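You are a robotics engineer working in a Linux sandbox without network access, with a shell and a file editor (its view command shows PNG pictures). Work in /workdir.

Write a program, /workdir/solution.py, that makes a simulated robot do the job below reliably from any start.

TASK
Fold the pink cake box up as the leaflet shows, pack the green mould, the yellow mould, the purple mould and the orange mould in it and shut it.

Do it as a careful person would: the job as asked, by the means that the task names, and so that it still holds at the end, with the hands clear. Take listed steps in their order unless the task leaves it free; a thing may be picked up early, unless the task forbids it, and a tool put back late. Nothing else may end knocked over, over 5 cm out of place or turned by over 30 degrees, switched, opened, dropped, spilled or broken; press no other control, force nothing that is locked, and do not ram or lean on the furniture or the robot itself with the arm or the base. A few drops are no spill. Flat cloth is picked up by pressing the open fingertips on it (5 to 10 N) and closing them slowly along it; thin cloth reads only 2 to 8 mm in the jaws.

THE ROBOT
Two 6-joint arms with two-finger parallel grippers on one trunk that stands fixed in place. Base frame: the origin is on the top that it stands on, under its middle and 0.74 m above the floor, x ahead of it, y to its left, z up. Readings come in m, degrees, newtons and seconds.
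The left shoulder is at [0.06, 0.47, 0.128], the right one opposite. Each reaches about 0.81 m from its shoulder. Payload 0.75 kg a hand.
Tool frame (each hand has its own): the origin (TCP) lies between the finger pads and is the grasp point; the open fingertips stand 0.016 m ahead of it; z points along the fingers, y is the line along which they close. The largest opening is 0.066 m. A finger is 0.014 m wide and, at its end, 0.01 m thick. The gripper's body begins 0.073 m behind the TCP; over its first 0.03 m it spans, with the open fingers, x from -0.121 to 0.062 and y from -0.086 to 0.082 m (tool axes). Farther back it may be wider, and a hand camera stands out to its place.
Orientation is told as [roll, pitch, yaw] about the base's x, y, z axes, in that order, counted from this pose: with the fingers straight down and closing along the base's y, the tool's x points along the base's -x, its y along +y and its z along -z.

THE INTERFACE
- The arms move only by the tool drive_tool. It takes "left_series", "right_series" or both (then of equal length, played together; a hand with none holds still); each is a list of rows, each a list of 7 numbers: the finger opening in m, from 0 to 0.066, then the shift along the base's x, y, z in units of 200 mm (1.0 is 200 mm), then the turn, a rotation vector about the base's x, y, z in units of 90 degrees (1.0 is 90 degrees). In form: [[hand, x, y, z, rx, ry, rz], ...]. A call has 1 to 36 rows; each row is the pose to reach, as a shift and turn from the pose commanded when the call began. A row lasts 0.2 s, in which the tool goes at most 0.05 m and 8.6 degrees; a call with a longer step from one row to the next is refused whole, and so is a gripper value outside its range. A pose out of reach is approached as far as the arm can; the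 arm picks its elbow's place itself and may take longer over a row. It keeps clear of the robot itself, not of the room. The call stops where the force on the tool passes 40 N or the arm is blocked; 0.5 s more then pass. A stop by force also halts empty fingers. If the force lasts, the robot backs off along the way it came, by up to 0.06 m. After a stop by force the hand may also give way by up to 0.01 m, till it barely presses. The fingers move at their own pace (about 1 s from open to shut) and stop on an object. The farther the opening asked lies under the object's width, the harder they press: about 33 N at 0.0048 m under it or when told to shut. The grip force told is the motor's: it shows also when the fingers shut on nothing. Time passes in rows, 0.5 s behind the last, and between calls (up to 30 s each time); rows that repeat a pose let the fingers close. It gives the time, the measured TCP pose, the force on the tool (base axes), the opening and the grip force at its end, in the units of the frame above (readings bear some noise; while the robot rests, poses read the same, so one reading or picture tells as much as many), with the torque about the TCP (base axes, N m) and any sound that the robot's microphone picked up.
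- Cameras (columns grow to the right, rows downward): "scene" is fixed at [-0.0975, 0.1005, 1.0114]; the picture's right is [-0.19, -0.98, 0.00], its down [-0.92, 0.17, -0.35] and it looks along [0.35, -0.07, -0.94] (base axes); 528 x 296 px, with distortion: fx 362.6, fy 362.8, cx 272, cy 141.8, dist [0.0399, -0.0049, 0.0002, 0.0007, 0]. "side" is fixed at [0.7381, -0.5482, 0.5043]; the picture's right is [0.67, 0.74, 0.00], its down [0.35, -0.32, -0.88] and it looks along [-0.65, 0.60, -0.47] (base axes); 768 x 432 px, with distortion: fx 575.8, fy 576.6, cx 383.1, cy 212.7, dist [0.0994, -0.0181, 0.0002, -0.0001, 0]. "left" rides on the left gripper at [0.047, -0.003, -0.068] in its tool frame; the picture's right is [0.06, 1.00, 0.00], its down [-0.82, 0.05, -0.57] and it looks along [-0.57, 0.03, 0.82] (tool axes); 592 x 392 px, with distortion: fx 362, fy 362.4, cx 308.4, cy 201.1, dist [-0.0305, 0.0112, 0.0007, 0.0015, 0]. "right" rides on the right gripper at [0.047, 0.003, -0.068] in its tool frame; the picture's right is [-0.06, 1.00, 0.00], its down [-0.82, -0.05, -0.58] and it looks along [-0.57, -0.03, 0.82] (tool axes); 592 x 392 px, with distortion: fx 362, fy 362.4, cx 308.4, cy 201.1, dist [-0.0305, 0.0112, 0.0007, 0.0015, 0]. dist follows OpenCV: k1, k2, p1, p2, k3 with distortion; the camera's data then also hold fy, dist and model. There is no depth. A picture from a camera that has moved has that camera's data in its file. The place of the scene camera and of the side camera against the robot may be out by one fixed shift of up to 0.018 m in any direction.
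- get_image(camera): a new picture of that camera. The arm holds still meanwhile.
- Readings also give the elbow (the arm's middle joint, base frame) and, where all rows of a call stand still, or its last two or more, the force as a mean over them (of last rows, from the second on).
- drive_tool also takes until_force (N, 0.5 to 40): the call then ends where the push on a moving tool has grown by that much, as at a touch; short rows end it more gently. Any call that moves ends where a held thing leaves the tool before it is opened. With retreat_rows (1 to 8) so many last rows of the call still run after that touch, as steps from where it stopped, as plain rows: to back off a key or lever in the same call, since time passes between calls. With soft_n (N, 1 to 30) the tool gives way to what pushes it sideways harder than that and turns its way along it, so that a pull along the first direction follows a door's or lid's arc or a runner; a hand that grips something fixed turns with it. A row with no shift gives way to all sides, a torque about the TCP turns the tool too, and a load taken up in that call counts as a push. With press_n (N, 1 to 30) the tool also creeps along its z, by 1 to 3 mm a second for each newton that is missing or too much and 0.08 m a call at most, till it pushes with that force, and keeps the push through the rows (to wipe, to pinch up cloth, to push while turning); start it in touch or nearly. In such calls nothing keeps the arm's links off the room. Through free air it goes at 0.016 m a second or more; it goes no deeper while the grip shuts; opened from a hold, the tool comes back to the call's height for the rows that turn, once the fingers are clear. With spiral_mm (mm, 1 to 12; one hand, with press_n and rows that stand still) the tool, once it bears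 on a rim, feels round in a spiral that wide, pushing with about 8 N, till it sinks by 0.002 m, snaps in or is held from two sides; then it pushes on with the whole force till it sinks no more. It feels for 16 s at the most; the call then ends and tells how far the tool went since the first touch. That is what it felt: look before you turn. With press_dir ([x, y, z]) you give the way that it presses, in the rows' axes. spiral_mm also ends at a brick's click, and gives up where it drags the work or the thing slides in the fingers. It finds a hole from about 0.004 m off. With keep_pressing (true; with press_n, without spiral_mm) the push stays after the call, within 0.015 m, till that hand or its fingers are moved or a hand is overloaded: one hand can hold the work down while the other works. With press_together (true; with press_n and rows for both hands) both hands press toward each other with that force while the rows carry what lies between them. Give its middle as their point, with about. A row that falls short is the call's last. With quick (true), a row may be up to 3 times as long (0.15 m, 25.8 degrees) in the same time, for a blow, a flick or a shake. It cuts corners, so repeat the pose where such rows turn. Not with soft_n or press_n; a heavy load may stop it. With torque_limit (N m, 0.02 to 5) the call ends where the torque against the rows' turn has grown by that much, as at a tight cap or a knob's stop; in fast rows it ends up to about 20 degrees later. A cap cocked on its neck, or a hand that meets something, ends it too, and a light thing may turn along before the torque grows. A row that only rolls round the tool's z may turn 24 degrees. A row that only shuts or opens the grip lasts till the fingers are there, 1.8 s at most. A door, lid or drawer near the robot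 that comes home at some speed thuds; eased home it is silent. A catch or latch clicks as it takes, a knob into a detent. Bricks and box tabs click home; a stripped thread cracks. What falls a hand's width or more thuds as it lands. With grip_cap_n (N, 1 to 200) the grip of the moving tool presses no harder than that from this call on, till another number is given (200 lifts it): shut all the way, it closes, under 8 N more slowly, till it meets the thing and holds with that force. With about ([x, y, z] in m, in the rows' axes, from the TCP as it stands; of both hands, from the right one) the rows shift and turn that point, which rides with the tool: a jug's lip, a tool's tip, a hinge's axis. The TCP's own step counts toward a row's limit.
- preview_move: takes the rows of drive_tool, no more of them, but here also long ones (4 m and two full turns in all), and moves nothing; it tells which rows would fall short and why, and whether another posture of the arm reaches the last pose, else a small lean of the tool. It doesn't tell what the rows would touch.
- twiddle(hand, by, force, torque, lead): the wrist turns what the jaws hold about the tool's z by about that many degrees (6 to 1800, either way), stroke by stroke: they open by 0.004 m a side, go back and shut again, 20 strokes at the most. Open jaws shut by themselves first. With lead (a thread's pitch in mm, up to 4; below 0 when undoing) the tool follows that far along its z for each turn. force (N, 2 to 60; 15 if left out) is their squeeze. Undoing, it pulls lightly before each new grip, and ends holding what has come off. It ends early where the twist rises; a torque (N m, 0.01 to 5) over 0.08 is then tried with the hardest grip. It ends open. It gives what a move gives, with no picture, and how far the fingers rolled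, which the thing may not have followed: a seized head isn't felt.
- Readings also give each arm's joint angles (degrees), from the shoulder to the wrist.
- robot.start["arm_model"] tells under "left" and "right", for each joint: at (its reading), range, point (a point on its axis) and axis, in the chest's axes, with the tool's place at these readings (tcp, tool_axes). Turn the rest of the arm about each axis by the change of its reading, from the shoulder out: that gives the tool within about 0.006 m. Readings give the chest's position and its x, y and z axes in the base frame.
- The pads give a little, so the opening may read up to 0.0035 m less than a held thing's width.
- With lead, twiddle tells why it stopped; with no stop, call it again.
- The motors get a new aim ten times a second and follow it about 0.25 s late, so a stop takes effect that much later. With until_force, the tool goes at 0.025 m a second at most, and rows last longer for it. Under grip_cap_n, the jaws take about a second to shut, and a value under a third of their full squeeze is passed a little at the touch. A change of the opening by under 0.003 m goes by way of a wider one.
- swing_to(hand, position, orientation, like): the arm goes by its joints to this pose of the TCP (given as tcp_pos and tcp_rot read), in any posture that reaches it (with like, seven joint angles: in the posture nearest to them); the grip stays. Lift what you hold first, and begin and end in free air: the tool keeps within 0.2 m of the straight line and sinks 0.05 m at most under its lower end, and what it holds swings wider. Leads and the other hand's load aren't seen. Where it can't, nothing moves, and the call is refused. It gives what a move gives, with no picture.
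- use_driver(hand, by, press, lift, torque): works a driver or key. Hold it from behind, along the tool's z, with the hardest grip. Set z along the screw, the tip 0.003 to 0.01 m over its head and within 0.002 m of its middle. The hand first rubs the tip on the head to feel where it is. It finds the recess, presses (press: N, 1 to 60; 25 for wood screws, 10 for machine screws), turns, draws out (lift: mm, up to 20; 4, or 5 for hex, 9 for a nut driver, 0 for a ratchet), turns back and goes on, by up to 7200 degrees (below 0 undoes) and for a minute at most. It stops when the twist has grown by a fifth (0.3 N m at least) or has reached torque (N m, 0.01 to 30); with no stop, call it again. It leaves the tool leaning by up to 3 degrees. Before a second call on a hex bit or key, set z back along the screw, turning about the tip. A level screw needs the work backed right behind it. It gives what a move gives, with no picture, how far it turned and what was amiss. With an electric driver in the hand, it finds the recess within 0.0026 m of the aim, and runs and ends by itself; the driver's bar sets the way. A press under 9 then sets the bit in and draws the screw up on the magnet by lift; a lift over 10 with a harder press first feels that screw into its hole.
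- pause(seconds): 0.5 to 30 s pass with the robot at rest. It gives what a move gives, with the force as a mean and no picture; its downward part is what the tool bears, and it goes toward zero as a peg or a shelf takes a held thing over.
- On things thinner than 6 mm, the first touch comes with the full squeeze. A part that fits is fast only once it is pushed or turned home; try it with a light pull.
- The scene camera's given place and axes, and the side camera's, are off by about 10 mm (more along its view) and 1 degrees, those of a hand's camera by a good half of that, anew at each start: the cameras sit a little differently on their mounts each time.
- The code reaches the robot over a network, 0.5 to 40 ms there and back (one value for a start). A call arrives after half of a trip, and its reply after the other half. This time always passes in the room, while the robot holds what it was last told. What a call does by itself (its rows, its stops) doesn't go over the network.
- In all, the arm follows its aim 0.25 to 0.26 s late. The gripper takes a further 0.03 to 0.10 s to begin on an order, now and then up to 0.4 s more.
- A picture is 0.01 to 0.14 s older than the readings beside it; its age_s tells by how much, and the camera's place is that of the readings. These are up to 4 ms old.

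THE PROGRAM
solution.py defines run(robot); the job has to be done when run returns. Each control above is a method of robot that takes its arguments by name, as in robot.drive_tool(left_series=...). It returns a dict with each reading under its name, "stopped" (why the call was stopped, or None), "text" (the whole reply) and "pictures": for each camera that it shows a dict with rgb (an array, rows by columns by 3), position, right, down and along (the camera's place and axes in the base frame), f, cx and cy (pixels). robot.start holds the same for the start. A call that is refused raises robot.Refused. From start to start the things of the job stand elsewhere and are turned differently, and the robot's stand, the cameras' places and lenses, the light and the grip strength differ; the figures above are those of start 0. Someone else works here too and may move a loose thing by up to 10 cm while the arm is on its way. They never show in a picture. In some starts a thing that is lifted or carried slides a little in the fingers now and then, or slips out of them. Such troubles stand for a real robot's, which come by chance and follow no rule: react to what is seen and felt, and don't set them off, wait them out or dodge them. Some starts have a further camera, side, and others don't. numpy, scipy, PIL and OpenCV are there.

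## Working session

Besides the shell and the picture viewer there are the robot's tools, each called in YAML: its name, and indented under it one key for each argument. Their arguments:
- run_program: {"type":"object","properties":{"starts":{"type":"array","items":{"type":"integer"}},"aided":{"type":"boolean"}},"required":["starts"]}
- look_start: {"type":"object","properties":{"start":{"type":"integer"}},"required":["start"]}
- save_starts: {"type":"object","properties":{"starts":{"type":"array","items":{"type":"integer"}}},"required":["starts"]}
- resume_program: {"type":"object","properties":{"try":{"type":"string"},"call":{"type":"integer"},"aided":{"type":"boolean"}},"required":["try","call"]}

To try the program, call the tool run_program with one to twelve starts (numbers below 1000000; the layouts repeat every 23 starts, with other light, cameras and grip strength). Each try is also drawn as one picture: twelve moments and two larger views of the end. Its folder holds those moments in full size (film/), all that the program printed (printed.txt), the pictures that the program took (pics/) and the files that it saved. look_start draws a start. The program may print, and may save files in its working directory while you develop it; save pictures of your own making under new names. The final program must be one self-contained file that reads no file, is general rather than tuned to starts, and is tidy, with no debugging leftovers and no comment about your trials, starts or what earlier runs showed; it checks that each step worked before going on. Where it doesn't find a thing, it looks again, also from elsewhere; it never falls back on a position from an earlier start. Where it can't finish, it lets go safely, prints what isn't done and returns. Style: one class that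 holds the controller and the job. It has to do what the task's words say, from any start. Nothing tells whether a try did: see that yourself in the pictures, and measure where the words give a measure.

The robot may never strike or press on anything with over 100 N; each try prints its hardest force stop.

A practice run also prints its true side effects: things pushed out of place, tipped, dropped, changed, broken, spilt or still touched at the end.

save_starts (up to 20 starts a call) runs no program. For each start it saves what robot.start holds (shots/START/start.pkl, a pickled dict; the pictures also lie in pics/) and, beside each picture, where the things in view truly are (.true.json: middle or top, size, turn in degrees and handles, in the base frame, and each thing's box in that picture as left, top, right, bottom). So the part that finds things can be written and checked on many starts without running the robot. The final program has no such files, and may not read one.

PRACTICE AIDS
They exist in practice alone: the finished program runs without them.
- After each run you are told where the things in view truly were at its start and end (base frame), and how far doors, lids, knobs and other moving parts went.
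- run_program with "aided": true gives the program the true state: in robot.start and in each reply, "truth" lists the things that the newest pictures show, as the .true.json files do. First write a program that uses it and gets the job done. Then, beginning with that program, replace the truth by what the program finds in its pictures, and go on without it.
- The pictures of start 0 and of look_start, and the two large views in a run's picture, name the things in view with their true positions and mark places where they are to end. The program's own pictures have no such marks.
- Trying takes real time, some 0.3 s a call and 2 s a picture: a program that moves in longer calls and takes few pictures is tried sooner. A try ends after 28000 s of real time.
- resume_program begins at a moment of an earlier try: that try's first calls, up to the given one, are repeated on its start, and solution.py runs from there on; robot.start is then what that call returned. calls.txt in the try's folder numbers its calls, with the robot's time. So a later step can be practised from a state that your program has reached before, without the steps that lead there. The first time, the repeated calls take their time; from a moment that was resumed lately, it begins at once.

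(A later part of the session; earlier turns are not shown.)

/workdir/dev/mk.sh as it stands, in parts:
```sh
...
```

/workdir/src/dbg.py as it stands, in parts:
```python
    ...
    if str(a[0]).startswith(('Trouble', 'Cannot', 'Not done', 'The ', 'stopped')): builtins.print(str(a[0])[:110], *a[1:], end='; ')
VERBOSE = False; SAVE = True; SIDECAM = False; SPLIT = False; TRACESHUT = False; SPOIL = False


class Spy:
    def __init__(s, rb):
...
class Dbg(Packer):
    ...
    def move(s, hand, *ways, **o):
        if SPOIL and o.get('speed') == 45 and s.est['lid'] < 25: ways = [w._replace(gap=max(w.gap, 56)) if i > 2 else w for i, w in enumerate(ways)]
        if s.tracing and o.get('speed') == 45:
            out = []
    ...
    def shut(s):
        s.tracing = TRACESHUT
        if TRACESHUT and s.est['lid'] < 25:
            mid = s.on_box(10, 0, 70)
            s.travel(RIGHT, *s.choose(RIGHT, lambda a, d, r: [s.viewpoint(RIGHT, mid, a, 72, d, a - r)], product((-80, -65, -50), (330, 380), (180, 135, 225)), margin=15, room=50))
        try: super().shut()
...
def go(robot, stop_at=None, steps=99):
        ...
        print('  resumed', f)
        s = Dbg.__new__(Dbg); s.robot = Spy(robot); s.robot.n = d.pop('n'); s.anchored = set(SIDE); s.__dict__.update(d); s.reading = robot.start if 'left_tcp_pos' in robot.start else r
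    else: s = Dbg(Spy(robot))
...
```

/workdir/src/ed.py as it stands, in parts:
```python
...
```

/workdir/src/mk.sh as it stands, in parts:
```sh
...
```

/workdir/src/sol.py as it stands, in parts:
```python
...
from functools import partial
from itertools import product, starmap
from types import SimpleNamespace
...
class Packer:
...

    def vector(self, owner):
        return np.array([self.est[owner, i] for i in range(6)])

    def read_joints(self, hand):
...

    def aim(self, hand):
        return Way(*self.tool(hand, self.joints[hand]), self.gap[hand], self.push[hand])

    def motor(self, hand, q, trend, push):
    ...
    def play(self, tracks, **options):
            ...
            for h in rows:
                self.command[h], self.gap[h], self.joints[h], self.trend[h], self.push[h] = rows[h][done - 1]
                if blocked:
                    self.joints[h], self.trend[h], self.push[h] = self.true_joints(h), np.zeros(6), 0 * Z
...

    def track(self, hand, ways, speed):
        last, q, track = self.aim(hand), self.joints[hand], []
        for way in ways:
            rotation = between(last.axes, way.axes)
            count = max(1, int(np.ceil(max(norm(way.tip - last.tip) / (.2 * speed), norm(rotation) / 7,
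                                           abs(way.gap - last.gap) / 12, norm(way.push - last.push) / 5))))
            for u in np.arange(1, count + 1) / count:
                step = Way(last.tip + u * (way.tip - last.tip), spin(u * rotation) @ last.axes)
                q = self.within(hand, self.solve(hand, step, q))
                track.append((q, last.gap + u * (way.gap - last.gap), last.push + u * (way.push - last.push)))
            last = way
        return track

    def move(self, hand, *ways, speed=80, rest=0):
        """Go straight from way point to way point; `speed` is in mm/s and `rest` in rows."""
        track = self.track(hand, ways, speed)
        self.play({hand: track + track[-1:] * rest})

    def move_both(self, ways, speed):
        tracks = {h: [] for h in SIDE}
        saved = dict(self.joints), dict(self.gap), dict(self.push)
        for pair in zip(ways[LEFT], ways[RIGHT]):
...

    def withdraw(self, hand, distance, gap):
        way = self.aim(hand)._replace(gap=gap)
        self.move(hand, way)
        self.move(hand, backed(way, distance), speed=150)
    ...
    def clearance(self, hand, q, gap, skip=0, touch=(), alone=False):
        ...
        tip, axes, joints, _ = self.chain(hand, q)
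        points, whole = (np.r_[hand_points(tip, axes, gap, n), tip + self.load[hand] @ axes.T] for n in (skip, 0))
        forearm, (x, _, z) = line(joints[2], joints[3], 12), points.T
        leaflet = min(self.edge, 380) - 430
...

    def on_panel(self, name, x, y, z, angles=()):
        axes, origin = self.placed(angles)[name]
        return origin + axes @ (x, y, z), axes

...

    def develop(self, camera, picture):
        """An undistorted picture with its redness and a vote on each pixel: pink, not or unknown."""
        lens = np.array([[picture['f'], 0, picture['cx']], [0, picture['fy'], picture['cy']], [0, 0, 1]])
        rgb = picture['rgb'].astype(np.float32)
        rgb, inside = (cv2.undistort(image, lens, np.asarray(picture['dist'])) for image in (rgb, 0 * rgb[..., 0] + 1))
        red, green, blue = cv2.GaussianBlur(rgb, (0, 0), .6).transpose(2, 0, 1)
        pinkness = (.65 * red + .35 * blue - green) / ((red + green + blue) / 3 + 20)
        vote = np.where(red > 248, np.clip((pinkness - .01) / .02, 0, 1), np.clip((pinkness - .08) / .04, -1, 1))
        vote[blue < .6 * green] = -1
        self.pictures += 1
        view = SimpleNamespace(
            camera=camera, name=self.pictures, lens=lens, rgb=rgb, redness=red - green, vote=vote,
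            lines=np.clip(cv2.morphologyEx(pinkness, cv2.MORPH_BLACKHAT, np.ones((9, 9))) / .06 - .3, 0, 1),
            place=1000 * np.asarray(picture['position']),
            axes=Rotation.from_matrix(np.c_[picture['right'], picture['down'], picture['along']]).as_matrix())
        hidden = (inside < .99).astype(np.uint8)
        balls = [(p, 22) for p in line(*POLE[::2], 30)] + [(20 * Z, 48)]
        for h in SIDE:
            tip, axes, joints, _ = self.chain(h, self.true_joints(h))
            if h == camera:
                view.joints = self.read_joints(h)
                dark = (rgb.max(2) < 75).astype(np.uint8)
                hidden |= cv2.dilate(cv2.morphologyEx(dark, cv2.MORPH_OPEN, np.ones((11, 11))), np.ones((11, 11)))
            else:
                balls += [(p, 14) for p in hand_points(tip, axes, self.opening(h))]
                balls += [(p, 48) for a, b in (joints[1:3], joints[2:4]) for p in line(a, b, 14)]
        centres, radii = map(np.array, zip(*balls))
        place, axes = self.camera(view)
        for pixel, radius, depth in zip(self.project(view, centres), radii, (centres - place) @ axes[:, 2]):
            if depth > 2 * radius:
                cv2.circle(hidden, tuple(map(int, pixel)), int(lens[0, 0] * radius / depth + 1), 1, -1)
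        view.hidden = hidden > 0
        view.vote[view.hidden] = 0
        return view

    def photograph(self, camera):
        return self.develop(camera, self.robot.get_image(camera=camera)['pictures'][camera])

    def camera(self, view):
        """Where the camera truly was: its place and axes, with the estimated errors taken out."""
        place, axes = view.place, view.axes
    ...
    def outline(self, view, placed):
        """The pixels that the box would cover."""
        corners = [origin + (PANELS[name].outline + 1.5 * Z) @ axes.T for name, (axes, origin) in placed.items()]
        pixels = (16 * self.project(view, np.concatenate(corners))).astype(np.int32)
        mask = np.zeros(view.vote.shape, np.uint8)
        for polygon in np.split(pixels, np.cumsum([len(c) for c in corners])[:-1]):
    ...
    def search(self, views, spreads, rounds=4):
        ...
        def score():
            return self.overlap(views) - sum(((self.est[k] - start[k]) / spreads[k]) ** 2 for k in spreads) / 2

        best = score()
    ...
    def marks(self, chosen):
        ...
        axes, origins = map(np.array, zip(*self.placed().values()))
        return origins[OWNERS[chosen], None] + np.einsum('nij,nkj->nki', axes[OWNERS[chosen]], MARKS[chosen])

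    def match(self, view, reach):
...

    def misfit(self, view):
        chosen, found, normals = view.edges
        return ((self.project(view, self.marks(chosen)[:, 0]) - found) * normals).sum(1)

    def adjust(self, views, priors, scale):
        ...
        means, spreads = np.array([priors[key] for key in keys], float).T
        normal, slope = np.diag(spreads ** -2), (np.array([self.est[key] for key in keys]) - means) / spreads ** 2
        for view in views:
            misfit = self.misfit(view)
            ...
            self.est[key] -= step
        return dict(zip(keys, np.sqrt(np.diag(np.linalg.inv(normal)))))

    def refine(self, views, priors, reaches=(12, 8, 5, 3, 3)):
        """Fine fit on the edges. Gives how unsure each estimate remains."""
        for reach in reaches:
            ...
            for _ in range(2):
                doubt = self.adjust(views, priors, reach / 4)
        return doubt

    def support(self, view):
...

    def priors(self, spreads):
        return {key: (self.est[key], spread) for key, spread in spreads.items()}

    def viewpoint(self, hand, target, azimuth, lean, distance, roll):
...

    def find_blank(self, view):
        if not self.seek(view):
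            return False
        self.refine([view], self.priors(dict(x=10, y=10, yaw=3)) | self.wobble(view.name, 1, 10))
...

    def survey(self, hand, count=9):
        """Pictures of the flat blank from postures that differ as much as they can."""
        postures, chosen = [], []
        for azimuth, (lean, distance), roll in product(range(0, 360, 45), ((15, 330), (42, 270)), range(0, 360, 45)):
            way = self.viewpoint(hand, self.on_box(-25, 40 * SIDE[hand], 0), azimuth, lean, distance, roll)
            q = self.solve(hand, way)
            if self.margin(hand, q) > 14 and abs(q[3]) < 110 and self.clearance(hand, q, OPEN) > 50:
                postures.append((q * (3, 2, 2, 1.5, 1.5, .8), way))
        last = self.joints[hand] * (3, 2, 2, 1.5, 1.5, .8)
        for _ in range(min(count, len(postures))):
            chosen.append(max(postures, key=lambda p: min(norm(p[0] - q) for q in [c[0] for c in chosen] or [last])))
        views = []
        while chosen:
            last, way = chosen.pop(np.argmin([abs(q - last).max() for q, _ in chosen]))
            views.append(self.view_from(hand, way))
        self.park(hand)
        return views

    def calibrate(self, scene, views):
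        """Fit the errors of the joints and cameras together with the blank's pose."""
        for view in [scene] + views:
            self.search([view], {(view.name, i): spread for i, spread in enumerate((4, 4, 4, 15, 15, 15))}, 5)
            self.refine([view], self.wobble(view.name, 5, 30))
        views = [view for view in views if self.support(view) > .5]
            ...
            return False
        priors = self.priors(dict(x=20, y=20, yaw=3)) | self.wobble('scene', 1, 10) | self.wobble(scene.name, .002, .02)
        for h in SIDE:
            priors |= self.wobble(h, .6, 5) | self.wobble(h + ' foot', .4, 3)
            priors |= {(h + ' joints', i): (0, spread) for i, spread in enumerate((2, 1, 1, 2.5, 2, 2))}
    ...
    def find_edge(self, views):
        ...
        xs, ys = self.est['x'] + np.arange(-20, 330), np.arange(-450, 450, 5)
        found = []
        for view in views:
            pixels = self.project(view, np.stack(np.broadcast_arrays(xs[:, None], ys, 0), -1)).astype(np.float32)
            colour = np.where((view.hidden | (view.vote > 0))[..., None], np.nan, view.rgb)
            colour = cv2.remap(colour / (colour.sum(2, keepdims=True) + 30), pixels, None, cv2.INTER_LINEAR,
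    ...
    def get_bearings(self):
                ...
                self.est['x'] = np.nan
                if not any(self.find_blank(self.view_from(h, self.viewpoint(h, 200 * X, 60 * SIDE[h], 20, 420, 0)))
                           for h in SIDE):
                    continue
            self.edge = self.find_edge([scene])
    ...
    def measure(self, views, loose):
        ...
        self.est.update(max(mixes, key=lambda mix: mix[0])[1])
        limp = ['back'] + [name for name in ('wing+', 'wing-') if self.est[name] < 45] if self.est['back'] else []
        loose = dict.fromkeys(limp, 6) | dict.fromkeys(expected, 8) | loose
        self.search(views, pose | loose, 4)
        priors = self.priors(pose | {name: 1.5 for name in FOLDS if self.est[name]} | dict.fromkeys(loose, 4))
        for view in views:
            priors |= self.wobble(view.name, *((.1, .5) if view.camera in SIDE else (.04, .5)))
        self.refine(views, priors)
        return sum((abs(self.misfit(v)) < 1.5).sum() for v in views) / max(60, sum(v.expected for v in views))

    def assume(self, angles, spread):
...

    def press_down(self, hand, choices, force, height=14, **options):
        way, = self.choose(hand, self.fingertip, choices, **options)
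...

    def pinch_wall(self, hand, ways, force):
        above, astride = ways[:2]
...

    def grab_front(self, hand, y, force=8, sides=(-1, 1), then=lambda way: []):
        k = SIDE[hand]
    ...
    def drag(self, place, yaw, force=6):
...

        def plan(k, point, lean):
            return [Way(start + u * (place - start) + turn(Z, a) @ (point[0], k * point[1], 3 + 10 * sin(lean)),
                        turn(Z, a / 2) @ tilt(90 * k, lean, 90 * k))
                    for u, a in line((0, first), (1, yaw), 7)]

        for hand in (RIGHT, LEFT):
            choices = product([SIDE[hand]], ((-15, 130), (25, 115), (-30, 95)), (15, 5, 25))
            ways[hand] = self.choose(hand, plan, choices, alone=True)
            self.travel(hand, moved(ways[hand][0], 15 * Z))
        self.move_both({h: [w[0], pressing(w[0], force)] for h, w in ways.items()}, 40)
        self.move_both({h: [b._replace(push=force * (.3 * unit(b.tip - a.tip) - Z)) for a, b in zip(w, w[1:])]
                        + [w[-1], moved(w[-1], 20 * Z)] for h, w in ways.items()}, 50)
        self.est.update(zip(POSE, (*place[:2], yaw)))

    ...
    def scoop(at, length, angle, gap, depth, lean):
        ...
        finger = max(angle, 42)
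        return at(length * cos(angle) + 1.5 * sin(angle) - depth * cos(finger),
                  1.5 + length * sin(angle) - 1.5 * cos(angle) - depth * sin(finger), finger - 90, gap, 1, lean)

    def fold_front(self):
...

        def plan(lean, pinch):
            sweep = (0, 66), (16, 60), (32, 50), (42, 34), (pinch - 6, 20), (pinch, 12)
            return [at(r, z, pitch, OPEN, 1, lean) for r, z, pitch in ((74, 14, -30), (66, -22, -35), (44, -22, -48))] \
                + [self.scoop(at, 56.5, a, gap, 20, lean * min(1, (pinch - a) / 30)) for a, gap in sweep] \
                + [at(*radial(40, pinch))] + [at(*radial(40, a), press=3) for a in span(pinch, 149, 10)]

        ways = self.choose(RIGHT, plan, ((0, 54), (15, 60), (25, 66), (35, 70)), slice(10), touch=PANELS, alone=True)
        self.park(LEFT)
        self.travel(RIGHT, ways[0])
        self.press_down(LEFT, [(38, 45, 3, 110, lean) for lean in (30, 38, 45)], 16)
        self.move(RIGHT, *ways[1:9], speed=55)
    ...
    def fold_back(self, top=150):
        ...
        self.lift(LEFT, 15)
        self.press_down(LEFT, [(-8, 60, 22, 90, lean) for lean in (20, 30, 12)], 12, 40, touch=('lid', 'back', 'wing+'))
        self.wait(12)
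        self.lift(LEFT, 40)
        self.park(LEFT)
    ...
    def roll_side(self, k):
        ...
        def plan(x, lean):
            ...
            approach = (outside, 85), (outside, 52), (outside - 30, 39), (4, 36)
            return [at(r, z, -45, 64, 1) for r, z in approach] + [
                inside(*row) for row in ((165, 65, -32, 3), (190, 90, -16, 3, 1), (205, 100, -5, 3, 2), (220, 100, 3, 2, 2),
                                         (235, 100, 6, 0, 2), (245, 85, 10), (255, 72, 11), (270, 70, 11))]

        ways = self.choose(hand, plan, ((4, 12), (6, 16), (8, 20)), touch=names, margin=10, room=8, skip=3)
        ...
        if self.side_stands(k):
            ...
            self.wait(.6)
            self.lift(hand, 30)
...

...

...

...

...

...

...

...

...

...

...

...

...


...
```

```bash
cd /workdir/src; export OMP_NUM_THREADS=1
cat > e10.py <<'E'
from ed import *
# ---- arms
sub(B,"""                self.command[h], self.gap[h], self.joints[h], self.trend[h], self.push[h] = rows[h][done - 1]
""","""                reached = rows[h][done - 1]
                self.command[h], self.gap[h], self.joints[h], self.trend[h], self.push[h] = reached
""")
meth(B,'track','''
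    def track(self, hand, ways, speed):
        """Joints, opening and force for each row along straight lines between way points."""
        last, q, track = self.aim(hand), self.joints[hand], []
        for way in ways:
            shift, rotation = way.tip - last.tip, between(last.axes, way.axes)
            wider, harder = way.gap - last.gap, way.push - last.push
            rows = max(norm(shift) / (.2 * speed), norm(rotation) / 7, abs(wider) / 12, norm(harder) / 5)
            count = max(1, int(np.ceil(rows)))
            for u in np.arange(1, count + 1) / count:
                step = Way(last.tip + u * shift, spin(u * rotation) @ last.axes)
                q = self.within(hand, self.solve(hand, step, q))
                track.append((q, last.gap + u * wider, last.push + u * harder))
            last = way
        return track
''')
sub(B,"""        points, whole = (np.r_[hand_points(tip, axes, gap, n), tip + self.load[hand] @ axes.T] for n in (skip, 0))
""","""        load = tip + self.load[hand] @ axes.T
        points, whole = (np.r_[hand_points(tip, axes, gap, n), load] for n in (skip, 0))
""")
meth(B,'travel','''
    def route_track(self, hand, corners, gap):
        """A quick track along a route. The fingers take their new opening on its middle part."""
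        track = []
        for leg, (a, b) in enumerate(pairwise(corners)):
            poses = [self.tool(hand, q) for q in line(a, b, 6)]
            rows = [max(norm(p1 - p) / 9, norm(between(r, r1)) / 3.4)
                    for (p, r), (p1, r1) in pairwise(poses)]
            count = int(np.ceil(max(abs(b - a).max() / 15, *rows) - 1e-3))
            for u in np.linspace(0, 1, count + 2)[1:] if count > 0 else ():
                opened = np.clip(leg - 1 + u, 0, 1)
                track.append((a + (b - a) * (u + sin(90 * u) ** 2) / 2,
                              self.gap[hand] + opened * (gap - self.gap[hand]), 0 * Z))
        return track[:-1] + [(corners[-1], gap, 0 * Z)]

    def travel(self, hand, way, rest=0):
        """Go to a way point through free air, by the first route that keeps clear of everything."""
        start, goal = self.joints[hand], self.within(hand, self.solve(hand, way))
        ends = [(self.tool(hand, q)[0], self.clearance(hand, q, gap) - 2)
                for q, gap in ((start, self.gap[hand]), (goal, way.gap))]

        def slack(q, gap):
            tip = self.tool(hand, q)[0]
            return self.clearance(hand, q, gap) - min(20, *[room + .15 * norm(tip - p) for p, room in ends])

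        best = -np.inf, []
        for corners in self.routes(hand, start, goal):
            track, worst, last = self.route_track(hand, corners, way.gap), np.inf, start
            for q, gap, _ in track:
                worst, last = min(worst, *[slack(p, gap) for p in line(last, q, 4)[1:]]), q
                if worst <= best[0]:
                    break
            else:
                best = worst, track
            if best[0] >= 0:
                break
        self.play({hand: best[1] + best[1][-1:] * rest}, quick=True)
        self.trail[hand] = []
''')
sub(A,"import product, starmap","import pairwise, product, starmap")
sub(B,"    def move_both(self, ways, speed):\n",'    def move_both(self, ways, speed):\n        """Move both hands so that they pass their way points at the same time."""\n')
sub(B,"    def aim(self, hand):\n",'    def aim(self, hand):\n        """The way point at which the hand is meant to be now."""\n')
sub(B,"    def vector(self, owner):\n",'    def vector(self, owner):\n        """The six estimated errors of an arm\'s joints or foot, of a camera or of a single view."""\n')
sub(B,"    def withdraw(self, hand, distance, gap):\n",'    def withdraw(self, hand, distance, gap):\n        """Open the fingers and draw them back along their length."""\n')
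# ---- vision
meth(C,'develop','''
    def develop(self, camera, picture):
        """An undistorted picture with its redness and a vote on each pixel: pink, not or unknown."""
        lens = np.array([[picture['f'], 0, picture['cx']], [0, picture['fy'], picture['cy']], [0, 0, 1]])
        rgb = picture['rgb'].astype(np.float32)
        rgb, inside = (cv2.undistort(image, lens, np.asarray(picture['dist']))
                       for image in (rgb, np.ones(rgb.shape[:2], np.float32)))
        red, green, blue = cv2.GaussianBlur(rgb, (0, 0), .6).transpose(2, 0, 1)
        pinkness = (.65 * red + .35 * blue - green) / ((red + green + blue) / 3 + 20)
        glaring = red > 248
        vote = np.where(glaring, ((pinkness - .01) / .02).clip(0, 1), ((pinkness - .08) / .04).clip(-1, 1))
        vote[blue < .6 * green] = -1
        axes = np.c_[picture['right'], picture['down'], picture['along']]
        self.pictures += 1
        view = SimpleNamespace(
            camera=camera, name=self.pictures, lens=lens, rgb=rgb, redness=red - green, vote=vote,
            lines=np.clip(cv2.morphologyEx(pinkness, cv2.MORPH_BLACKHAT, np.ones((9, 9))) / .06 - .3, 0, 1),
            place=1000 * np.asarray(picture['position']), axes=Rotation.from_matrix(axes).as_matrix(),
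            joints=self.read_joints(camera) if camera in SIDE else None)
        view.hidden = (inside < .99) | self.own_body(view)
        view.vote[view.hidden] = 0
        return view

    def own_body(self, view):
        """The pixels that the robot itself covers."""
        mask = np.zeros(view.vote.shape, np.uint8)
        balls = [(p, 22) for p in line(*POLE[::2], 30)] + [(20 * Z, 48)]
        for h in SIDE:
            if h == view.camera:
                dark, patch = (view.rgb.max(2) < 75).astype(np.uint8), np.ones((11, 11))
                mask |= cv2.dilate(cv2.morphologyEx(dark, cv2.MORPH_OPEN, patch), patch)
            else:
                tip, axes, joints, _ = self.chain(h, self.true_joints(h))
                balls += [(p, 14) for p in hand_points(tip, axes, self.opening(h))]
                balls += [(p, 48) for a, b in (joints[1:3], joints[2:4]) for p in line(a, b, 14)]
        centres, radii = map(np.array, zip(*balls))
        place, axes = self.camera(view)
        for pixel, radius, depth in zip(self.project(view, centres), radii, (centres - place) @ axes[:, 2]):
            if depth > 2 * radius:
                cv2.circle(mask, tuple(map(int, pixel)), int(view.lens[0, 0] * radius / depth + 1), 1, -1)
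        return mask > 0
''')
sub(C,"""        corners = [origin + (PANELS[name].outline + 1.5 * Z) @ axes.T for name, (axes, origin) in placed.items()]
""","""        corners = [origin + (PANELS[name].outline + 1.5 * Z) @ axes.T
                   for name, (axes, origin) in placed.items()]
""")
sub(C,"""            return self.overlap(views) - sum(((self.est[k] - start[k]) / spreads[k]) ** 2 for k in spreads) / 2
""","""            strain = sum(((self.est[key] - start[key]) / spreads[key]) ** 2 for key in spreads)
            return self.overlap(views) - strain / 2
""")
sub(C,"""        return origins[OWNERS[chosen], None] + np.einsum('nij,nkj->nki', axes[OWNERS[chosen]], MARKS[chosen])
""","""        owners = OWNERS[chosen]
        return origins[owners, None] + np.einsum('nij,nkj->nki', axes[owners], MARKS[chosen])
""")
sub(C,"""        normal, slope = np.diag(spreads ** -2), (np.array([self.est[key] for key in keys]) - means) / spreads ** 2
""","""        normal = np.diag(spreads ** -2)
        slope = (np.array([self.est[key] for key in keys]) - means) / spreads ** 2
""")
sub(C,"""        return dict(zip(keys, np.sqrt(np.diag(np.linalg.inv(normal)))))
""","")
sub(C,'''"""Fine fit on the edges. Gives how unsure each estimate remains."""''','''"""Fine fit on the edges, which are sought within ever fewer pixels."""''')
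sub(C,"""                doubt = self.adjust(views, priors, reach / 4)
        return doubt
""","""                self.adjust(views, priors, reach / 4)
""")
meth(C,'survey','''
    def survey(self, hand, count=9):
        """Pictures of the flat blank from postures that differ as much as they can."""
        target, around = self.on_box(-25, 40 * SIDE[hand], 0), range(0, 360, 45)
        weights, postures, chosen, views = (3, 2, 2, 1.5, 1.5, .8), [], [], []
        for azimuth, (lean, distance), roll in product(around, ((15, 330), (42, 270)), around):
            way = self.viewpoint(hand, target, azimuth, lean, distance, roll)
            q = self.solve(hand, way)
            if self.margin(hand, q) > 14 and abs(q[3]) < 110 and self.clearance(hand, q, OPEN) > 50:
                postures.append((q * weights, way))
        last = self.joints[hand] * weights
        for _ in range(min(count, len(postures))):
            taken = [q for q, _ in chosen] or [last]
            chosen.append(max(postures, key=lambda posture: norm(posture[0] - taken).min()))
        while chosen:
            last, way = chosen.pop(np.argmin([abs(q - last).max() for q, _ in chosen]))
            views.append(self.view_from(hand, way))
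        self.park(hand)
        return views
''')
sub(C,"""            self.search([view], {(view.name, i): spread for i, spread in enumerate((4, 4, 4, 15, 15, 15))}, 5)
""","""            self.search([view], {(view.name, i): 4 if i < 3 else 15 for i in range(6)}, 5)
""")
sub(C,"""        priors = self.priors(dict(x=20, y=20, yaw=3)) | self.wobble('scene', 1, 10) | self.wobble(scene.name, .002, .02)
""","""        priors = self.priors(dict(x=20, y=20, yaw=3))
        priors |= self.wobble('scene', 1, 10) | self.wobble(scene.name, .002, .02)
""")
sub(C,"""        found = []
        for view in views:
            pixels = self.project(view, np.stack(np.broadcast_arrays(xs[:, None], ys, 0), -1)).astype(np.float32)
""","""        grid, found = np.stack(np.broadcast_arrays(xs[:, None], ys, 0), -1), []
        for view in views:
            pixels = self.project(view, grid).astype(np.float32)
""")
sub(C,"    def priors(self, spreads):\n",'    def priors(self, spreads):\n        """Priors that keep some estimates near their present values."""\n')
sub(C,"    def find_blank(self, view):\n",'    def find_blank(self, view):\n        """Locate the flat blank in one view, and tell whether its edges fit."""\n')
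sub(C,"    def on_panel(self, name, x, y, z, angles=()):\n",'    def on_panel(self, name, x, y, z, angles=()):\n        """Where a point of the flat blank is now, and the axes of its panel."""\n')
sub(C,"    def misfit(self, view):\n",'    def misfit(self, view):\n        """By how many pixels the model\'s edges miss the matched ones."""\n')
# ---- job
sub(D,"""                if not any(self.find_blank(self.view_from(h, self.viewpoint(h, 200 * X, 60 * SIDE[h], 20, 420, 0)))
                           for h in SIDE):
""","""                above = ((h, self.viewpoint(h, 200 * X, 60 * SIDE[h], 20, 420, 0)) for h in SIDE)
                if not any(map(self.find_blank, starmap(self.view_from, above))):
""")
sub(D,"""            if abs(later.vote - scene.vote)[self.outline(scene, self.placed())].mean() < .06 \\
                    and self.calibrate(later, views):
""","""            unmoved = abs(later.vote - scene.vote)[self.outline(scene, self.placed())].mean() < .06
            if unmoved and self.calibrate(later, views):
""")
sub(D,"""        limp = ['back'] + [name for name in ('wing+', 'wing-') if self.est[name] < 45] if self.est['back'] else []
""","""        flat_wings = [name for name in ('wing+', 'wing-') if self.est[name] < 45]
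        limp = ['back', *flat_wings] if self.est['back'] else []
""")
sub(D,"""        priors = self.priors(pose | {name: 1.5 for name in FOLDS if self.est[name]} | dict.fromkeys(loose, 4))
""","""        creased = {name: 1.5 for name in FOLDS if self.est[name]}
        priors = self.priors(pose | creased | dict.fromkeys(loose, 4))
""")
sub(D,"""        return sum((abs(self.misfit(v)) < 1.5).sum() for v in views) / max(60, sum(v.expected for v in views))
""","""        fitting = sum((abs(self.misfit(view)) < 1.5).sum() for view in views)
        return fitting / max(60, sum(view.expected for view in views))
""")
sub(D,"""        def plan(k, point, lean):
            return [Way(start + u * (place - start) + turn(Z, a) @ (point[0], k * point[1], 3 + 10 * sin(lean)),
                        turn(Z, a / 2) @ tilt(90 * k, lean, 90 * k))
                    for u, a in line((0, first), (1, yaw), 7)]
""","""        def plan(k, point, lean):
            tip, axes = (point[0], k * point[1], 3 + 10 * sin(lean)), tilt(90 * k, lean, 90 * k)
            return [Way(start + u * (place - start) + turn(Z, a) @ tip, turn(Z, a / 2) @ axes)
                    for u, a in line((0, first), (1, yaw), 7)]

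        def pull(ways):
            pulling = [b._replace(push=force * (.3 * unit(b.tip - a.tip) - Z)) for a, b in pairwise(ways)]
            return [*pulling, ways[-1], moved(ways[-1], 20 * Z)]
""")
sub(D,"""        self.move_both({h: [b._replace(push=force * (.3 * unit(b.tip - a.tip) - Z)) for a, b in zip(w, w[1:])]
                        + [w[-1], moved(w[-1], 20 * Z)] for h, w in ways.items()}, 50)
""","""        self.move_both({h: pull(w) for h, w in ways.items()}, 50)
""")
sub(D,"""        return at(length * cos(angle) + 1.5 * sin(angle) - depth * cos(finger),
                  1.5 + length * sin(angle) - 1.5 * cos(angle) - depth * sin(finger), finger - 90, gap, 1, lean)
""","""        r = length * cos(angle) + 1.5 * sin(angle) - depth * cos(finger)
        z = 1.5 + length * sin(angle) - 1.5 * cos(angle) - depth * sin(finger)
        return at(r, z, finger - 90, gap, 1, lean)
""")
s=open(D).read(); i=s.index("        def plan(lean, pinch):"); j=s.index("        self.park(LEFT)\n        self.travel(RIGHT, ways[0])\n        self.press_down(LEFT, [(38")
s=s[:i]+"""        def plan(lean, pinch):
            reach = (74, 14, -30), (66, -22, -35), (44, -22, -48)
            sweep = (0, 66), (16, 60), (32, 50), (42, 34), (pinch - 6, 20), (pinch, 12)
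            return [*[at(r, z, pitch, OPEN, 1, lean) for r, z, pitch in reach],
                    *[self.scoop(at, 56.5, a, gap, 20, lean * min(1, (pinch - a) / 30)) for a, gap in sweep],
                    at(*radial(40, pinch)), *[at(*radial(40, a), press=3) for a in span(pinch, 149, 10)]]

        choices = (0, 54), (15, 60), (25, 66), (35, 70)
        ways = self.choose(RIGHT, plan, choices, slice(10), touch=PANELS, alone=True)
"""+s[j:]; open(D,'w').write(s)
sub(D,"""            return [at(r, 26, -48, OPEN, 1, first) for r in (219, 183)] \\
                + [self.scoop(at, 211, a, gap, 28, np.interp(a, (18, 50), (first, last))) for a, gap in rise] \\
                + sweep(-20, 22, at(0, 0, -40, lean=last).axes)
""","""            lean = partial(np.interp, xp=(18, 50), fp=(first, last))
            return [*[at(r, 26, -48, OPEN, 1, first) for r in (219, 183)],
                    *[self.scoop(at, 211, a, gap, 28, lean(a)) for a, gap in rise],
                    *sweep(-20, 22, at(0, 0, -40, lean=last).axes)]
""")
sub(D,"""        self.press_down(LEFT, [(-8, 60, 22, 90, lean) for lean in (20, 30, 12)], 12, 40, touch=('lid', 'back', 'wing+'))
""","""        self.press_down(LEFT, [(-8, 60, 22, 90, lean) for lean in (20, 30, 12)], 12, 40,
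                        touch=('lid', 'back', 'wing+'))
""")
sub(D,"""            return [at(r, z, -45, 64, 1) for r, z in approach] + [
                inside(*row) for row in ((165, 65, -32, 3), (190, 90, -16, 3, 1), (205, 100, -5, 3, 2), (220, 100, 3, 2, 2),
                                         (235, 100, 6, 0, 2), (245, 85, 10), (255, 72, 11), (270, 70, 11))]
""","""            roll = ((165, 65, -32, 3), (190, 90, -16, 3, 1), (205, 100, -5, 3, 2), (220, 100, 3, 2, 2),
                    (235, 100, 6, 0, 2), (245, 85, 10), (255, 72, 11), (270, 70, 11))
            return [*[at(r, z, -45, 64, 1) for r, z in approach], *starmap(inside, roll)]
""")
sub(D,"""            self.press_down(hand, [(4, 104.8 * k, 60.5, k * a, 12, 180 - k * a) for a in (0, 45, 90)], 14, 20, touch=names)
""","""            on_top = [(4, 104.8 * k, 60.5, k * a, 12, 180 - k * a) for a in (0, 45, 90)]
            self.press_down(hand, on_top, 14, 20, touch=names)
""")
sub(D,"""            return Way(centre + heading @ (17.5, 0, 7 + 6 * sin(sway)), heading @ turn(X, -sway) @ tilt(0, 21, 90))
""","""            return Way(centre + heading @ (17.5, 0, 7 + 6 * sin(sway)),
                       heading @ turn(X, -sway) @ tilt(0, 21, 90))
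""")
sub(D,"""            way = rim(goal, self.est['yaw'], sway)
            return [moved(way, self.turned(shift)) for shift in ((20, 0, 80), (8, 0, 36), (3, 0, 15), (0, 0, 0))]

        sway = max((0, 10, 20, 28), key=lambda s: min(1, self.rate(LEFT, put(s), 14, 1, touch=('base', *COLOURS))))
""","""            way, descent = rim(goal, self.est['yaw'], sway), ((20, 0, 80), (8, 0, 36), (3, 0, 15), (0, 0, 0))
            return [moved(way, self.turned(shift)) for shift in descent]

        sway = max((0, 10, 20, 28),
                   key=lambda sway: min(1, self.rate(LEFT, put(sway), 14, 1, touch=('base', *COLOURS))))
""")
sub(D,"""        above, astride = self.choose(LEFT, get, product((0, -30, 30, -60, 60, -90, 90)), touch=[colour], skip=3)
""","""        azimuths = product((0, -30, 30, -60, 60, -90, 90))
        above, astride = self.choose(LEFT, get, azimuths, touch=[colour], skip=3)
""")
sub(D,"""            return [backed(pinch(first, 44), 40), pinch(first, 44), *map(pinch, (*inward, *span(top, rest, 15))),
                    pinch(rest, 26), backed(pinch(rest, 26), 45)]
""","""            return [backed(pinch(first, 44), 40), pinch(first, 44), *map(pinch, inward),
                    *map(pinch, span(top, rest, 15)), pinch(rest, 26), backed(pinch(rest, 26), 45)]
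""")
sub(D,"""            return [at(-26, 75), at(-26, 37), at(-12, 37), at(5, 35), at(18, 26), at(26, 14), at(31, 2), at(32, -11),
                    at(32, -40, 40), at(squeezed - 1.5, -40, squeezed), at(56, -40, 64), at(56, 30, 64)]
""","""            sweep = (-26, 75), (-26, 37), (-12, 37), (5, 35), (18, 26), (26, 14), (31, 2), (32, -11)
            return [*starmap(at, sweep), at(32, -40, 40), at(squeezed - 1.5, -40, squeezed),
                    at(56, -40, 64), at(56, 30, 64)]
""")
sub(D,"""            yield f'the side flap{SIGN[k]} raised', *folded('outer' + SIGN[k], 25), partial(self.raise_side, k)
""","""            yield (f'the side flap{SIGN[k]} raised', *folded('outer' + SIGN[k], 25),
                   partial(self.raise_side, k))
""")
sub(D,"""        print('Not done: ' + ', '.join(step.aim for step in left) if left else 'The box is packed and shut.')
""","""        undone = ', '.join(step.aim for step in left)
        print(f'Not done: {undone}.' if undone else 'The box is packed and shut.')
""")
for name,doc in (('press_down(self, hand, choices, force, height=14, **options)','Press on the box with a fingertip, in the first of these ways that has room.'),
  ('pinch_wall(self, hand, ways, force)','Take a wall between the fingers and press the box down on the table by it.'),
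  ('grab_front(self, hand, y, force=8, sides=(-1, 1), then=lambda way: [])','Hold the front wall at y from its middle, with room for the way points that `then` gives.'),
  ('steps(self)','The steps of the job, in the order of the leaflet.'),
  ('attempt(self, what, action, *arguments)','Do something, and tell whether it went without trouble.'),
  ('leave(self, hand)','Free the fingers of whatever they hold or are near.'),
  ('work(self)','Take the first step that is not done, until none is left or one has failed four times.')):
    sub(D,f'    def {name}:\n',f'    def {name}:\n        """{doc}"""\n')
E
python3 e10.py; sh mk.sh; awk 'length>108 {print NR": "length": "$0}' sol.py; grep -n "refine(" sol.py | head; wc -l sol.py
time (OUT=/tmp/new0.npy python3 dry.py 0 -s > /tmp/d0 & OUT=/tmp/new12.npy python3 dry.py 12 -s > /tmp/d12; wait); tail -n 2 /tmp/d0 /tmp/d12 | cut -c1-200
python3 -c "
import numpy as np
for n in (0,12):
    a,b=np.load(f'/tmp/ref{n}.npy'),np.load(f'/tmp/new{n}.npy'); print(a.shape,b.shape,abs(a-b).max() if a.shape==b.shape else np.nonzero(abs(a[:min(len(a),len(b))]-b[:min(len(a),len(b))])>1e-3)[0][:3])"
```

```text
1216: 109:                     *[self.scoop(at, 56.5, a, gap, 20, lean * min(1, (pinch - a) / 30)) for a, gap in sweep],
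1470: 109:             way, descent = rim(goal, self.est['yaw'], sway), ((20, 0, 80), (8, 0, 36), (3, 0, 15), (0, 0, 0))
796:    def refine(self, views, priors, reaches=(12, 8, 5, 3, 3)):
848:        self.refine([view], self.priors(dict(x=10, y=10, yaw=3)) | self.wobble(view.name, 1, 10))
874:            self.refine([view], self.wobble(view.name, 5, 30))
887:        self.refine([scene] + views, priors, (3,))
977:        self.refine(views, priors)
1689 sol.py
==> /tmp/d0 <==
  look32 0.99 t830 (270 20 -0) lid=88 tuck=90 < 
The box is packed and shut. < 

==> /tmp/d12 <==
  look34 0.97 t845 (199 45 0) lid=89 tuck=90 < 
The box is packed and shut. < 
(17245,) (17245,) 0.0
(17534,) (17534,) 0.0
real	5m33.220s
user	10m44.979s
sys	0m2.985s
```

```bash
cd /workdir/src; export OMP_NUM_THREADS=1
python3 - <<'E'
from ed import *
sub(D,"""            return [*[at(r, z, pitch, OPEN, 1, lean) for r, z, pitch in reach],
                    *[self.scoop(at, 56.5, a, gap, 20, lean * min(1, (pinch - a) / 30)) for a, gap in sweep],
                    at(*radial(40, pinch)), *[at(*radial(40, a), press=3) for a in span(pinch, 149, 10)]]
""","""            ways = [at(r, z, pitch, OPEN, 1, lean) for r, z, pitch in reach]
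            ways += [self.scoop(at, 56.5, a, gap, 20, lean * min(1, (pinch - a) / 30)) for a, gap in sweep]
            return [*ways, at(*radial(40, pinch)), *[at(*radial(40, a), press=3) for a in span(pinch, 149, 10)]]
""".replace("return [*ways, at(*radial(40, pinch)), *[at(*radial(40, a), press=3) for a in span(pinch, 149, 10)]]","overbend = [at(*radial(40, a), press=3) for a in span(pinch, 149, 10)]\n            return [*ways, at(*radial(40, pinch)), *overbend]"))
sub(D,"""            way, descent = rim(goal, self.est['yaw'], sway), ((20, 0, 80), (8, 0, 36), (3, 0, 15), (0, 0, 0))
""","""            way = rim(goal, self.est['yaw'], sway)
            descent = (20, 0, 80), (8, 0, 36), (3, 0, 15), (0, 0, 0)
""")
sub('dbg.py',"""        if SPOIL and o.get('speed') == 45 and s.est['lid'] < 25: ways = [w._replace(gap=max(w.gap, 56)) if i > 2 else w for i, w in enumerate(ways)]
""","")
sub('dbg.py',"""        s.tracing = TRACESHUT
""","""        s.tracing = TRACESHUT
        global SHUTTING, SPOIL
        SHUTTING = GOOD[:4] + ((56, 90, 30, 39, 3), (66, 75, 25, 38, 3), (73, 70, 15, 38, 3), (79, 70, 10, 38, 3)) if SPOIL else GOOD; SPOIL = False
""")
sub('dbg.py',"SPOIL = False\n\n\n","SPOIL = False; GOOD = SHUTTING\n\n\n")
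import pickle
for n in (0,12):
    import glob
    d=pickle.load(open(f'../runs/075_start{n}/at_blank_found_0.pkl','rb')); print(n,d['reading']['left_tcp_pos'],d['reading']['right_tcp_pos'])
for f in sorted(glob.glob('../runs/07[45]_start*/at_blank_found_0.pkl')): d=pickle.load(open(f,'rb')); print(f[8:22],d['reading']['left_tcp_pos'],end='; ')
E
```

```text
0 [0.3114, 0.4348, 0.2771] [0.2868, 0.0145, 0.2023]
12 [0.3173, 0.3894, 0.2933] [0.3967, -0.4694, 0.2879]
074_start10/at [0.2916, 0.3663, 0.2715]; 074_start11/at [0.3262, 0.3552, 0.2379]; 074_start12/at [0.3173, 0.3894, 0.2933]; 074_start13/at [0.3107, 0.4126, 0.2324]; 074_start15/at [0.3726, 0.4452, 0.2806]; 074_start18/at [0.3564, 0.4557, 0.2385]; 074_start19/at [0.3482, 0.4434, 0.2947]; 074_start20/at [0.3017, 0.4367, 0.3123]; 074_start21/at [0.3632, 0.4519, 0.2401]; 074_start22/at [0.2631, 0.3885, 0.3047]; 074_start7/at_ [0.2859, 0.3058, 0.3173]; 074_start9/at_ [0.378, 0.4311, 0.2987]; 075_start0/at_ [0.3114, 0.4348, 0.2771]; 075_start1/at_ [0.3082, 0.3469, 0.3175]; 075_start12/at [0.3173, 0.3894, 0.2933]; 075_start14/at [0.3732, 0.3999, 0.2874]; 075_start2/at_ [0.2954, 0.3743, 0.2956]; 075_start3/at_ [0.3112, 0.3891, 0.3198]; 075_start32/at [0.3633, 0.4062, 0.243]; 075_start35/at [0.3217, 0.3356, 0.3005]; 075_start5/at_ [0.3236, 0.4525, 0.2345]; 075_start6/at_ [0.3001, 0.3321, 0.2611]; 075_start8/at_ [0.2722, 0.3832, 0.3026]; 075_start9/at_ [0.378, 0.4311, 0.2987]; 
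```

```bash
cd /workdir/src; export OMP_NUM_THREADS=1; sh mk.sh "def run(robot): globals().update(VERBOSE=True, TRACESHUT=True, SPOIL=min(norm(np.subtract(robot.start['left_tcp_pos'], [[0.3114, 0.4348, 0.2771], [0.3173, 0.3894, 0.2933]]))) < .001); go(robot)"; grep -n "GOOD" dbg.py; time python3 dry.py 3 | tail -3
```

```text
14:VERBOSE = False; SAVE = True; SIDECAM = False; SPLIT = False; TRACESHUT = False; SPOIL = False; GOOD = SHUTTING
115:        SHUTTING = GOOD[:4] + ((56, 90, 30, 39, 3), (66, 75, 25, 38, 3), (73, 70, 15, 38, 3), (79, 70, 10, 38, 3)) if SPOIL else GOOD; SPOIL = False
    tight roll_side right (6, 16) margin 36@10 room 3@11 < side wall- locked
    tight roll_side left (6, 16) margin 28@9 room 3@11 < side wall+ locked
The box is packed and shut. < lid shut
real	3m2.583s
user	2m59.136s
sys	0m0.228s
```

run_program:
  starts: [12,0,9,2,50,53,56,59,61,62,63,67]
  aided: true

```text
start 12: the program ran to its end; ended at 1254 s after 507 calls; force stops 0; side effects: none; picture: runs/077_start12/film.png
truly, at the start (base frame, m): pink cake box middle [0.156, -0.022, 0.002], turned 106.0 degrees; mould middle [0.108, 0.334, 0.021], turned 173.0 degrees; pink cake box inside top [0.152, -0.023, 0.003], turned 106.0 degrees; mould middle [0.024, 0.344, 0.021], turned -180.0 degrees; mould middle [0.098, 0.251, 0.021], turned -173.0 degrees; mould middle [0.014, 0.261, 0.021], turned -166.0 degrees; small white board middle [0.061, 0.298, 0.006], turned 173.0 degrees; pink cake box right front ear middle [0.199, 0.123, 0.002], turned to -0.0 degrees (shut 90.0, open 0.0); pink cake box right inner wall middle [0.102, 0.169, 0.002], turned to -0.0 degrees (shut 90.0, open 0.0); pink cake box left inner wall middle [0.209, -0.214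, 0.002], turned to -0.0 degrees (shut 90.0, open 0.0); pink cake box right wall top middle [0.111, 0.14, 0.002], turned to -0.0 degrees (shut 90.0, open 0.0); pink cake box right outer wall middle [0.119, 0.109, 0.002], turned to 0.0 degrees (shut 90.0, open 0.0)
truly, at the end (base frame, m): pink cake box middle [0.229, 0.019, 0.002], turned 104.0 degrees; pink cake box right front ear middle [0.234, 0.128, 0.029], turned to 89.5 degrees (shut 90.0, open 0.0); pink cake box right wall top middle [0.204, 0.121, 0.058], turned to 85.9 degrees (shut 90.0, open 0.0); pink cake box right outer wall middle [0.203, 0.125, 0.03], turned to 89.5 degrees (shut 90.0, open 0.0); small white board middle [0.058, 0.297, 0.005], turned 172.0 degrees; pink cake box right inner wall middle [0.205, 0.118, 0.031], turned to 93.5 degrees (shut 90.0, open 0.0); pink cake box right lid wing middle [0.206, 0.114, 0.035], turned to 88.8 degrees (shut 90.0, open 0.0); pink cake box left wall top middle [0.253, -0.083, 0.058], turned to 86.4 degrees (shut 90.0, open 0.0); pink cake box left outer wall middle [0.254, -0.087, 0.03], turned to 89.5 degrees (shut 90.0, open 0.0); pink cake box left inner wall middle [0.252, -0.08, 0.03], turned to 92.9 degrees (shut 90.0, open 0.0); pink cake box front wall middle [0.282, 0.032, 0.029], turned to 89.0 degrees (shut 90.0, open 0.0); pink cake box tuck flap middle [0.279, 0.031, 0.028], turned to 88.4 degrees (shut 90.0, open 0.0); pink cake box lid middle [0.228, 0.019, 0.055], turned to 91.1 degrees (shut 90.0, open 0.0)
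truly, parts that move: pink cake box right front ear turns from 90 (shut) to 0 (open) degrees: -0 at the start, -25.8 to 157.1 on the way, 89.5 at the end; pink cake box right inner wall turns from 90 (shut) to 0 (open) degrees: -0 at the start, -0.1 to 111.6 on the way, 93.5 at the end; pink cake box left inner wall turns from 90 (shut) to 0 (open) degrees: -0 at the start, -0 to 111.2 on the way, 92.9 at the end; pink cake box right wall top turns from 90 (shut) to 0 (open) degrees: -0 at the start, -0 to 98.9 on the way, 85.9 at the end; pink cake box right outer wall turns from 90 (shut) to 0 (open) degrees: 0 at the start, 0 to 90.6 on the way, 89.5 at the end; pink cake box left wall top turns from 90 (shut) to 0 (open) degrees: -0 at the start, -0 to 99 on the way, 86.4 at the end; pink cake box left outer wall turns from 90 (shut) to 0 (open) degrees: -0 at the start, -0.1 to 90.6 on the way, 89.5 at the end; pink cake box left front ear turns from 90 (shut) to 0 (open) degrees: 0 at the start, -25.8 to 158.8 on the way, 89.5 at the end
The box is packed and shut.;

start 0: the program ran to its end; ended at 1295 s after 522 calls; force stops 0; side effects: none; picture: runs/077_start0/film.png
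truly, at the start (base frame, m): pink cake box middle [0.222, -0.044, 0.002], turned 75.0 degrees; mould middle [0.104, 0.311, 0.02], turned -109.0 degrees; pink cake box inside top [0.218, -0.043, 0.003], turned 75.0 degrees; mould middle [0.077, 0.231, 0.02], turned -102.0 degrees; mould middle [0.184, 0.284, 0.02], turned -95.0 degrees; mould middle [0.157, 0.204, 0.02], turned -88.0 degrees; pink cake box right front ear middle [0.333, 0.059, 0.002], turned to -0.0 degrees (shut 90.0, open 0.0); pink cake box right outer wall middle [0.258, 0.088, 0.002], turned to -0.0 degrees (shut 90.0, open 0.0); pink cake box front wall middle [0.301, -0.065, 0.002], turned to -0.0 degrees (shut 90.0, open 0.0); pink cake box right wall top middle [0.266, 0.118, 0.002], turned to 0.0 degrees (shut 90.0, open 0.0); pink cake box right inner wall middle [0.274, 0.148, 0.002], turned to 0.0 degrees (shut 90.0, open 0.0); pink cake box right back ear middle [0.178, 0.101, 0.002], turned to 0.0 degrees (shut 90.0, open 0.0); pink cake box back wall middle [0.143, -0.023, 0.002], turned to -0.0 degrees (shut 90.0, open 0.0); pink cake box left front ear middle [0.267, -0.189, 0.002], turned to -0.0 degrees (shut 90.0, open 0.0); pink cake box right lid wing middle [0.095, 0.111, 0.002], turned to 0.0 degrees (shut 90.0, open 0.0); pink cake box left outer wall middle [0.187, -0.176, 0.002], turned to -0.0 degrees (shut 90.0, open 0.0)
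truly, at the end (base frame, m): pink cake box middle [0.335, -0.017, 0.002], turned 109.0 degrees; mould middle [0.332, -0.091, 0.013], turned -11.0 degrees; mould middle [0.323, -0.04, 0.013], turned -142.0 degrees; mould middle [0.306, 0.005, 0.013], turned -70.0 degrees; mould middle [0.295, 0.049, 0.013], turned -155.0 degrees; small white board middle [0.129, 0.253, 0.005], turned -108.0 degrees; pink cake box left wall top middle [0.369, -0.116, 0.058], turned to 85.8 degrees (shut 90.0, open 0.0); pink cake box left lid wing middle [0.368, -0.107, 0.072], turned to 91.8 degrees (shut 90.0, open 0.0); pink cake box left outer wall middle [0.37, -0.119, 0.03], turned to 89.5 degrees (shut 90.0, open 0.0); pink cake box left inner wall middle [0.368, -0.113, 0.031], turned to 93.5 degrees (shut 90.0, open 0.0); pink cake box right lid wing middle [0.305, 0.076, 0.072], turned to 89.8 degrees (shut 90.0, open 0.0); pink cake box right wall top middle [0.3, 0.083, 0.058], turned to 85.3 degrees (shut 90.0, open 0.0); pink cake box right front ear middle [0.328, 0.092, 0.028], turned to 89.5 degrees (shut 90.0, open 0.0); pink cake box right outer wall middle [0.299, 0.086, 0.03], turned to 89.5 degrees (shut 90.0, open 0.0); pink cake box right inner wall middle [0.301, 0.079, 0.031], turned to 94.0 degrees (shut 90.0, open 0.0); pink cake box lid middle [0.325, -0.02, 0.088], turned to 53.0 degrees (shut 90.0, open 0.0)
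truly, parts that move: pink cake box right front ear turns from 90 (shut) to 0 (open) degrees: -0 at the start, -26.9 to 157 on the way, 89.5 at the end; pink cake box right outer wall turns from 90 (shut) to 0 (open) degrees: -0 at the start, -0 to 90.6 on the way, 89.5 at the end; pink cake box front wall turns from 90 (shut) to 0 (open) degrees: -0 at the start, -0 to 147.5 on the way, 91.4 at the end; pink cake box right wall top turns from 90 (shut) to 0 (open) degrees: 0 at the start, 0 to 98.7 on the way, 85.3 at the end; pink cake box right inner wall turns from 90 (shut) to 0 (open) degrees: 0 at the start, 0 to 112 on the way, 94 at the end; pink cake box right back ear turns from 90 (shut) to 0 (open) degrees: 0 at the start, -52.9 to 145.1 on the way, 89.5 at the end; pink cake box back wall turns from 90 (shut) to 0 (open) degrees: -0 at the start, -0.1 to 154.7 on the way, 91.4 at the end; pink cake box left front ear turns from 90 (shut) to 0 (open) degrees: -0 at the start, -26.9 to 157.4 on the way, 89.5 at the end
Trouble with getting the purple mould packed: the purple mould is no longer where it was; Not done: the lid shut.;

start 9: the program ran to its end; ended at 1033 s after 419 calls; force stops 0; side effects: none; picture: runs/077_start9/film.png
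truly, at the start (base frame, m): pink cake box middle [0.29, 0.056, 0.002], turned 105.0 degrees; mould middle [0.124, 0.333, 0.021], turned -166.0 degrees; pink cake box inside top [0.287, 0.055, 0.003], turned 105.0 degrees; mould middle [0.042, 0.313, 0.021], turned -159.0 degrees; mould middle [0.143, 0.251, 0.021], turned -152.0 degrees; mould middle [0.062, 0.231, 0.021], turned -145.0 degrees; pink cake box right inner wall middle [0.239, 0.248, 0.002], turned to 0.0 degrees (shut 90.0, open 0.0); pink cake box right front ear middle [0.335, 0.201, 0.002], turned to -0.0 degrees (shut 90.0, open 0.0); pink cake box right wall top middle [0.247, 0.218, 0.002], turned to -0.0 degrees (shut 90.0, open 0.0); pink cake box left inner wall middle [0.342, -0.136, 0.002], turned to -0.0 degrees (shut 90.0, open 0.0); pink cake box right outer wall middle [0.255, 0.188, 0.002], turned to -0.0 degrees (shut 90.0, open 0.0); pink cake box left wall top middle [0.334, -0.106, 0.002], turned to -0.0 degrees (shut 90.0, open 0.0); small white board middle [0.093, 0.282, 0.005], turned -166.0 degrees; pink cake box left outer wall middle [0.326, -0.076, 0.002], turned to -0.0 degrees (shut 90.0, open 0.0); pink cake box right back ear middle [0.179, 0.159, 0.002], turned to 0.0 degrees (shut 90.0, open 0.0)
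truly, at the end (base frame, m): pink cake box middle [0.262, 0.022, 0.002], turned 91.0 degrees; mould middle [0.244, -0.044, 0.013], turned -113.0 degrees; pink cake box inside top [0.258, 0.022, 0.003], turned 91.0 degrees; mould middle [0.247, 0.0, 0.013], turned -103.0 degrees; mould middle [0.251, 0.044, 0.013], turned -151.0 degrees; mould middle [0.247, 0.088, 0.013], turned -145.0 degrees; pink cake box right wall top middle [0.26, 0.127, 0.058], turned to 85.4 degrees (shut 90.0, open 0.0); pink cake box right front ear middle [0.291, 0.128, 0.029], turned to 89.5 degrees (shut 90.0, open 0.0); pink cake box right outer wall middle [0.26, 0.131, 0.03], turned to 89.6 degrees (shut 90.0, open 0.0); small white board middle [0.092, 0.282, 0.005], turned -167.0 degrees; pink cake box right inner wall middle [0.26, 0.124, 0.031], turned to 94.6 degrees (shut 90.0, open 0.0); pink cake box right lid wing middle [0.26, 0.118, 0.035], turned to 91.8 degrees (shut 90.0, open 0.0); pink cake box right back ear middle [0.231, 0.127, 0.028], turned to 89.5 degrees (shut 90.0, open 0.0); pink cake box left wall top middle [0.263, -0.083, 0.058], turned to 86.5 degrees (shut 90.0, open 0.0); pink cake box left front ear middle [0.295, -0.083, 0.029], turned to 89.5 degrees (shut 90.0, open 0.0); pink cake box left outer wall middle [0.264, -0.086, 0.03], turned to 89.5 degrees (shut 90.0, open 0.0)
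truly, parts that move: pink cake box right inner wall turns from 90 (shut) to 0 (open) degrees: 0 at the start, 0 to 112.1 on the way, 94.6 at the end; pink cake box right front ear turns from 90 (shut) to 0 (open) degrees: -0 at the start, -27.3 to 153.6 on the way, 89.5 at the end; pink cake box right wall top turns from 90 (shut) to 0 (open) degrees: -0 at the start, -0 to 98.5 on the way, 85.4 at the end; pink cake box left inner wall turns from 90 (shut) to 0 (open) degrees: -0 at the start, -0 to 110.8 on the way, 92.7 at the end; pink cake box right outer wall turns from 90 (shut) to 0 (open) degrees: -0 at the start, -0 to 90.5 on the way, 89.6 at the end; pink cake box left wall top turns from 90 (shut) to 0 (open) degrees: -0 at the start, -0 to 98.5 on the way, 86.5 at the end; pink cake box left outer wall turns from 90 (shut) to 0 (open) degrees: -0 at the start, -0 to 90.6 on the way, 89.5 at the end; pink cake box right back ear turns from 90 (shut) to 0 (open) degrees: 0 at the start, -54.1 to 145.9 on the way, 89.5 at the end
The box is packed and shut.;

start 2: the program ran to its end; ended at 1058 s after 421 calls; force stops 0; side effects: none; picture: runs/077_start2/film.png
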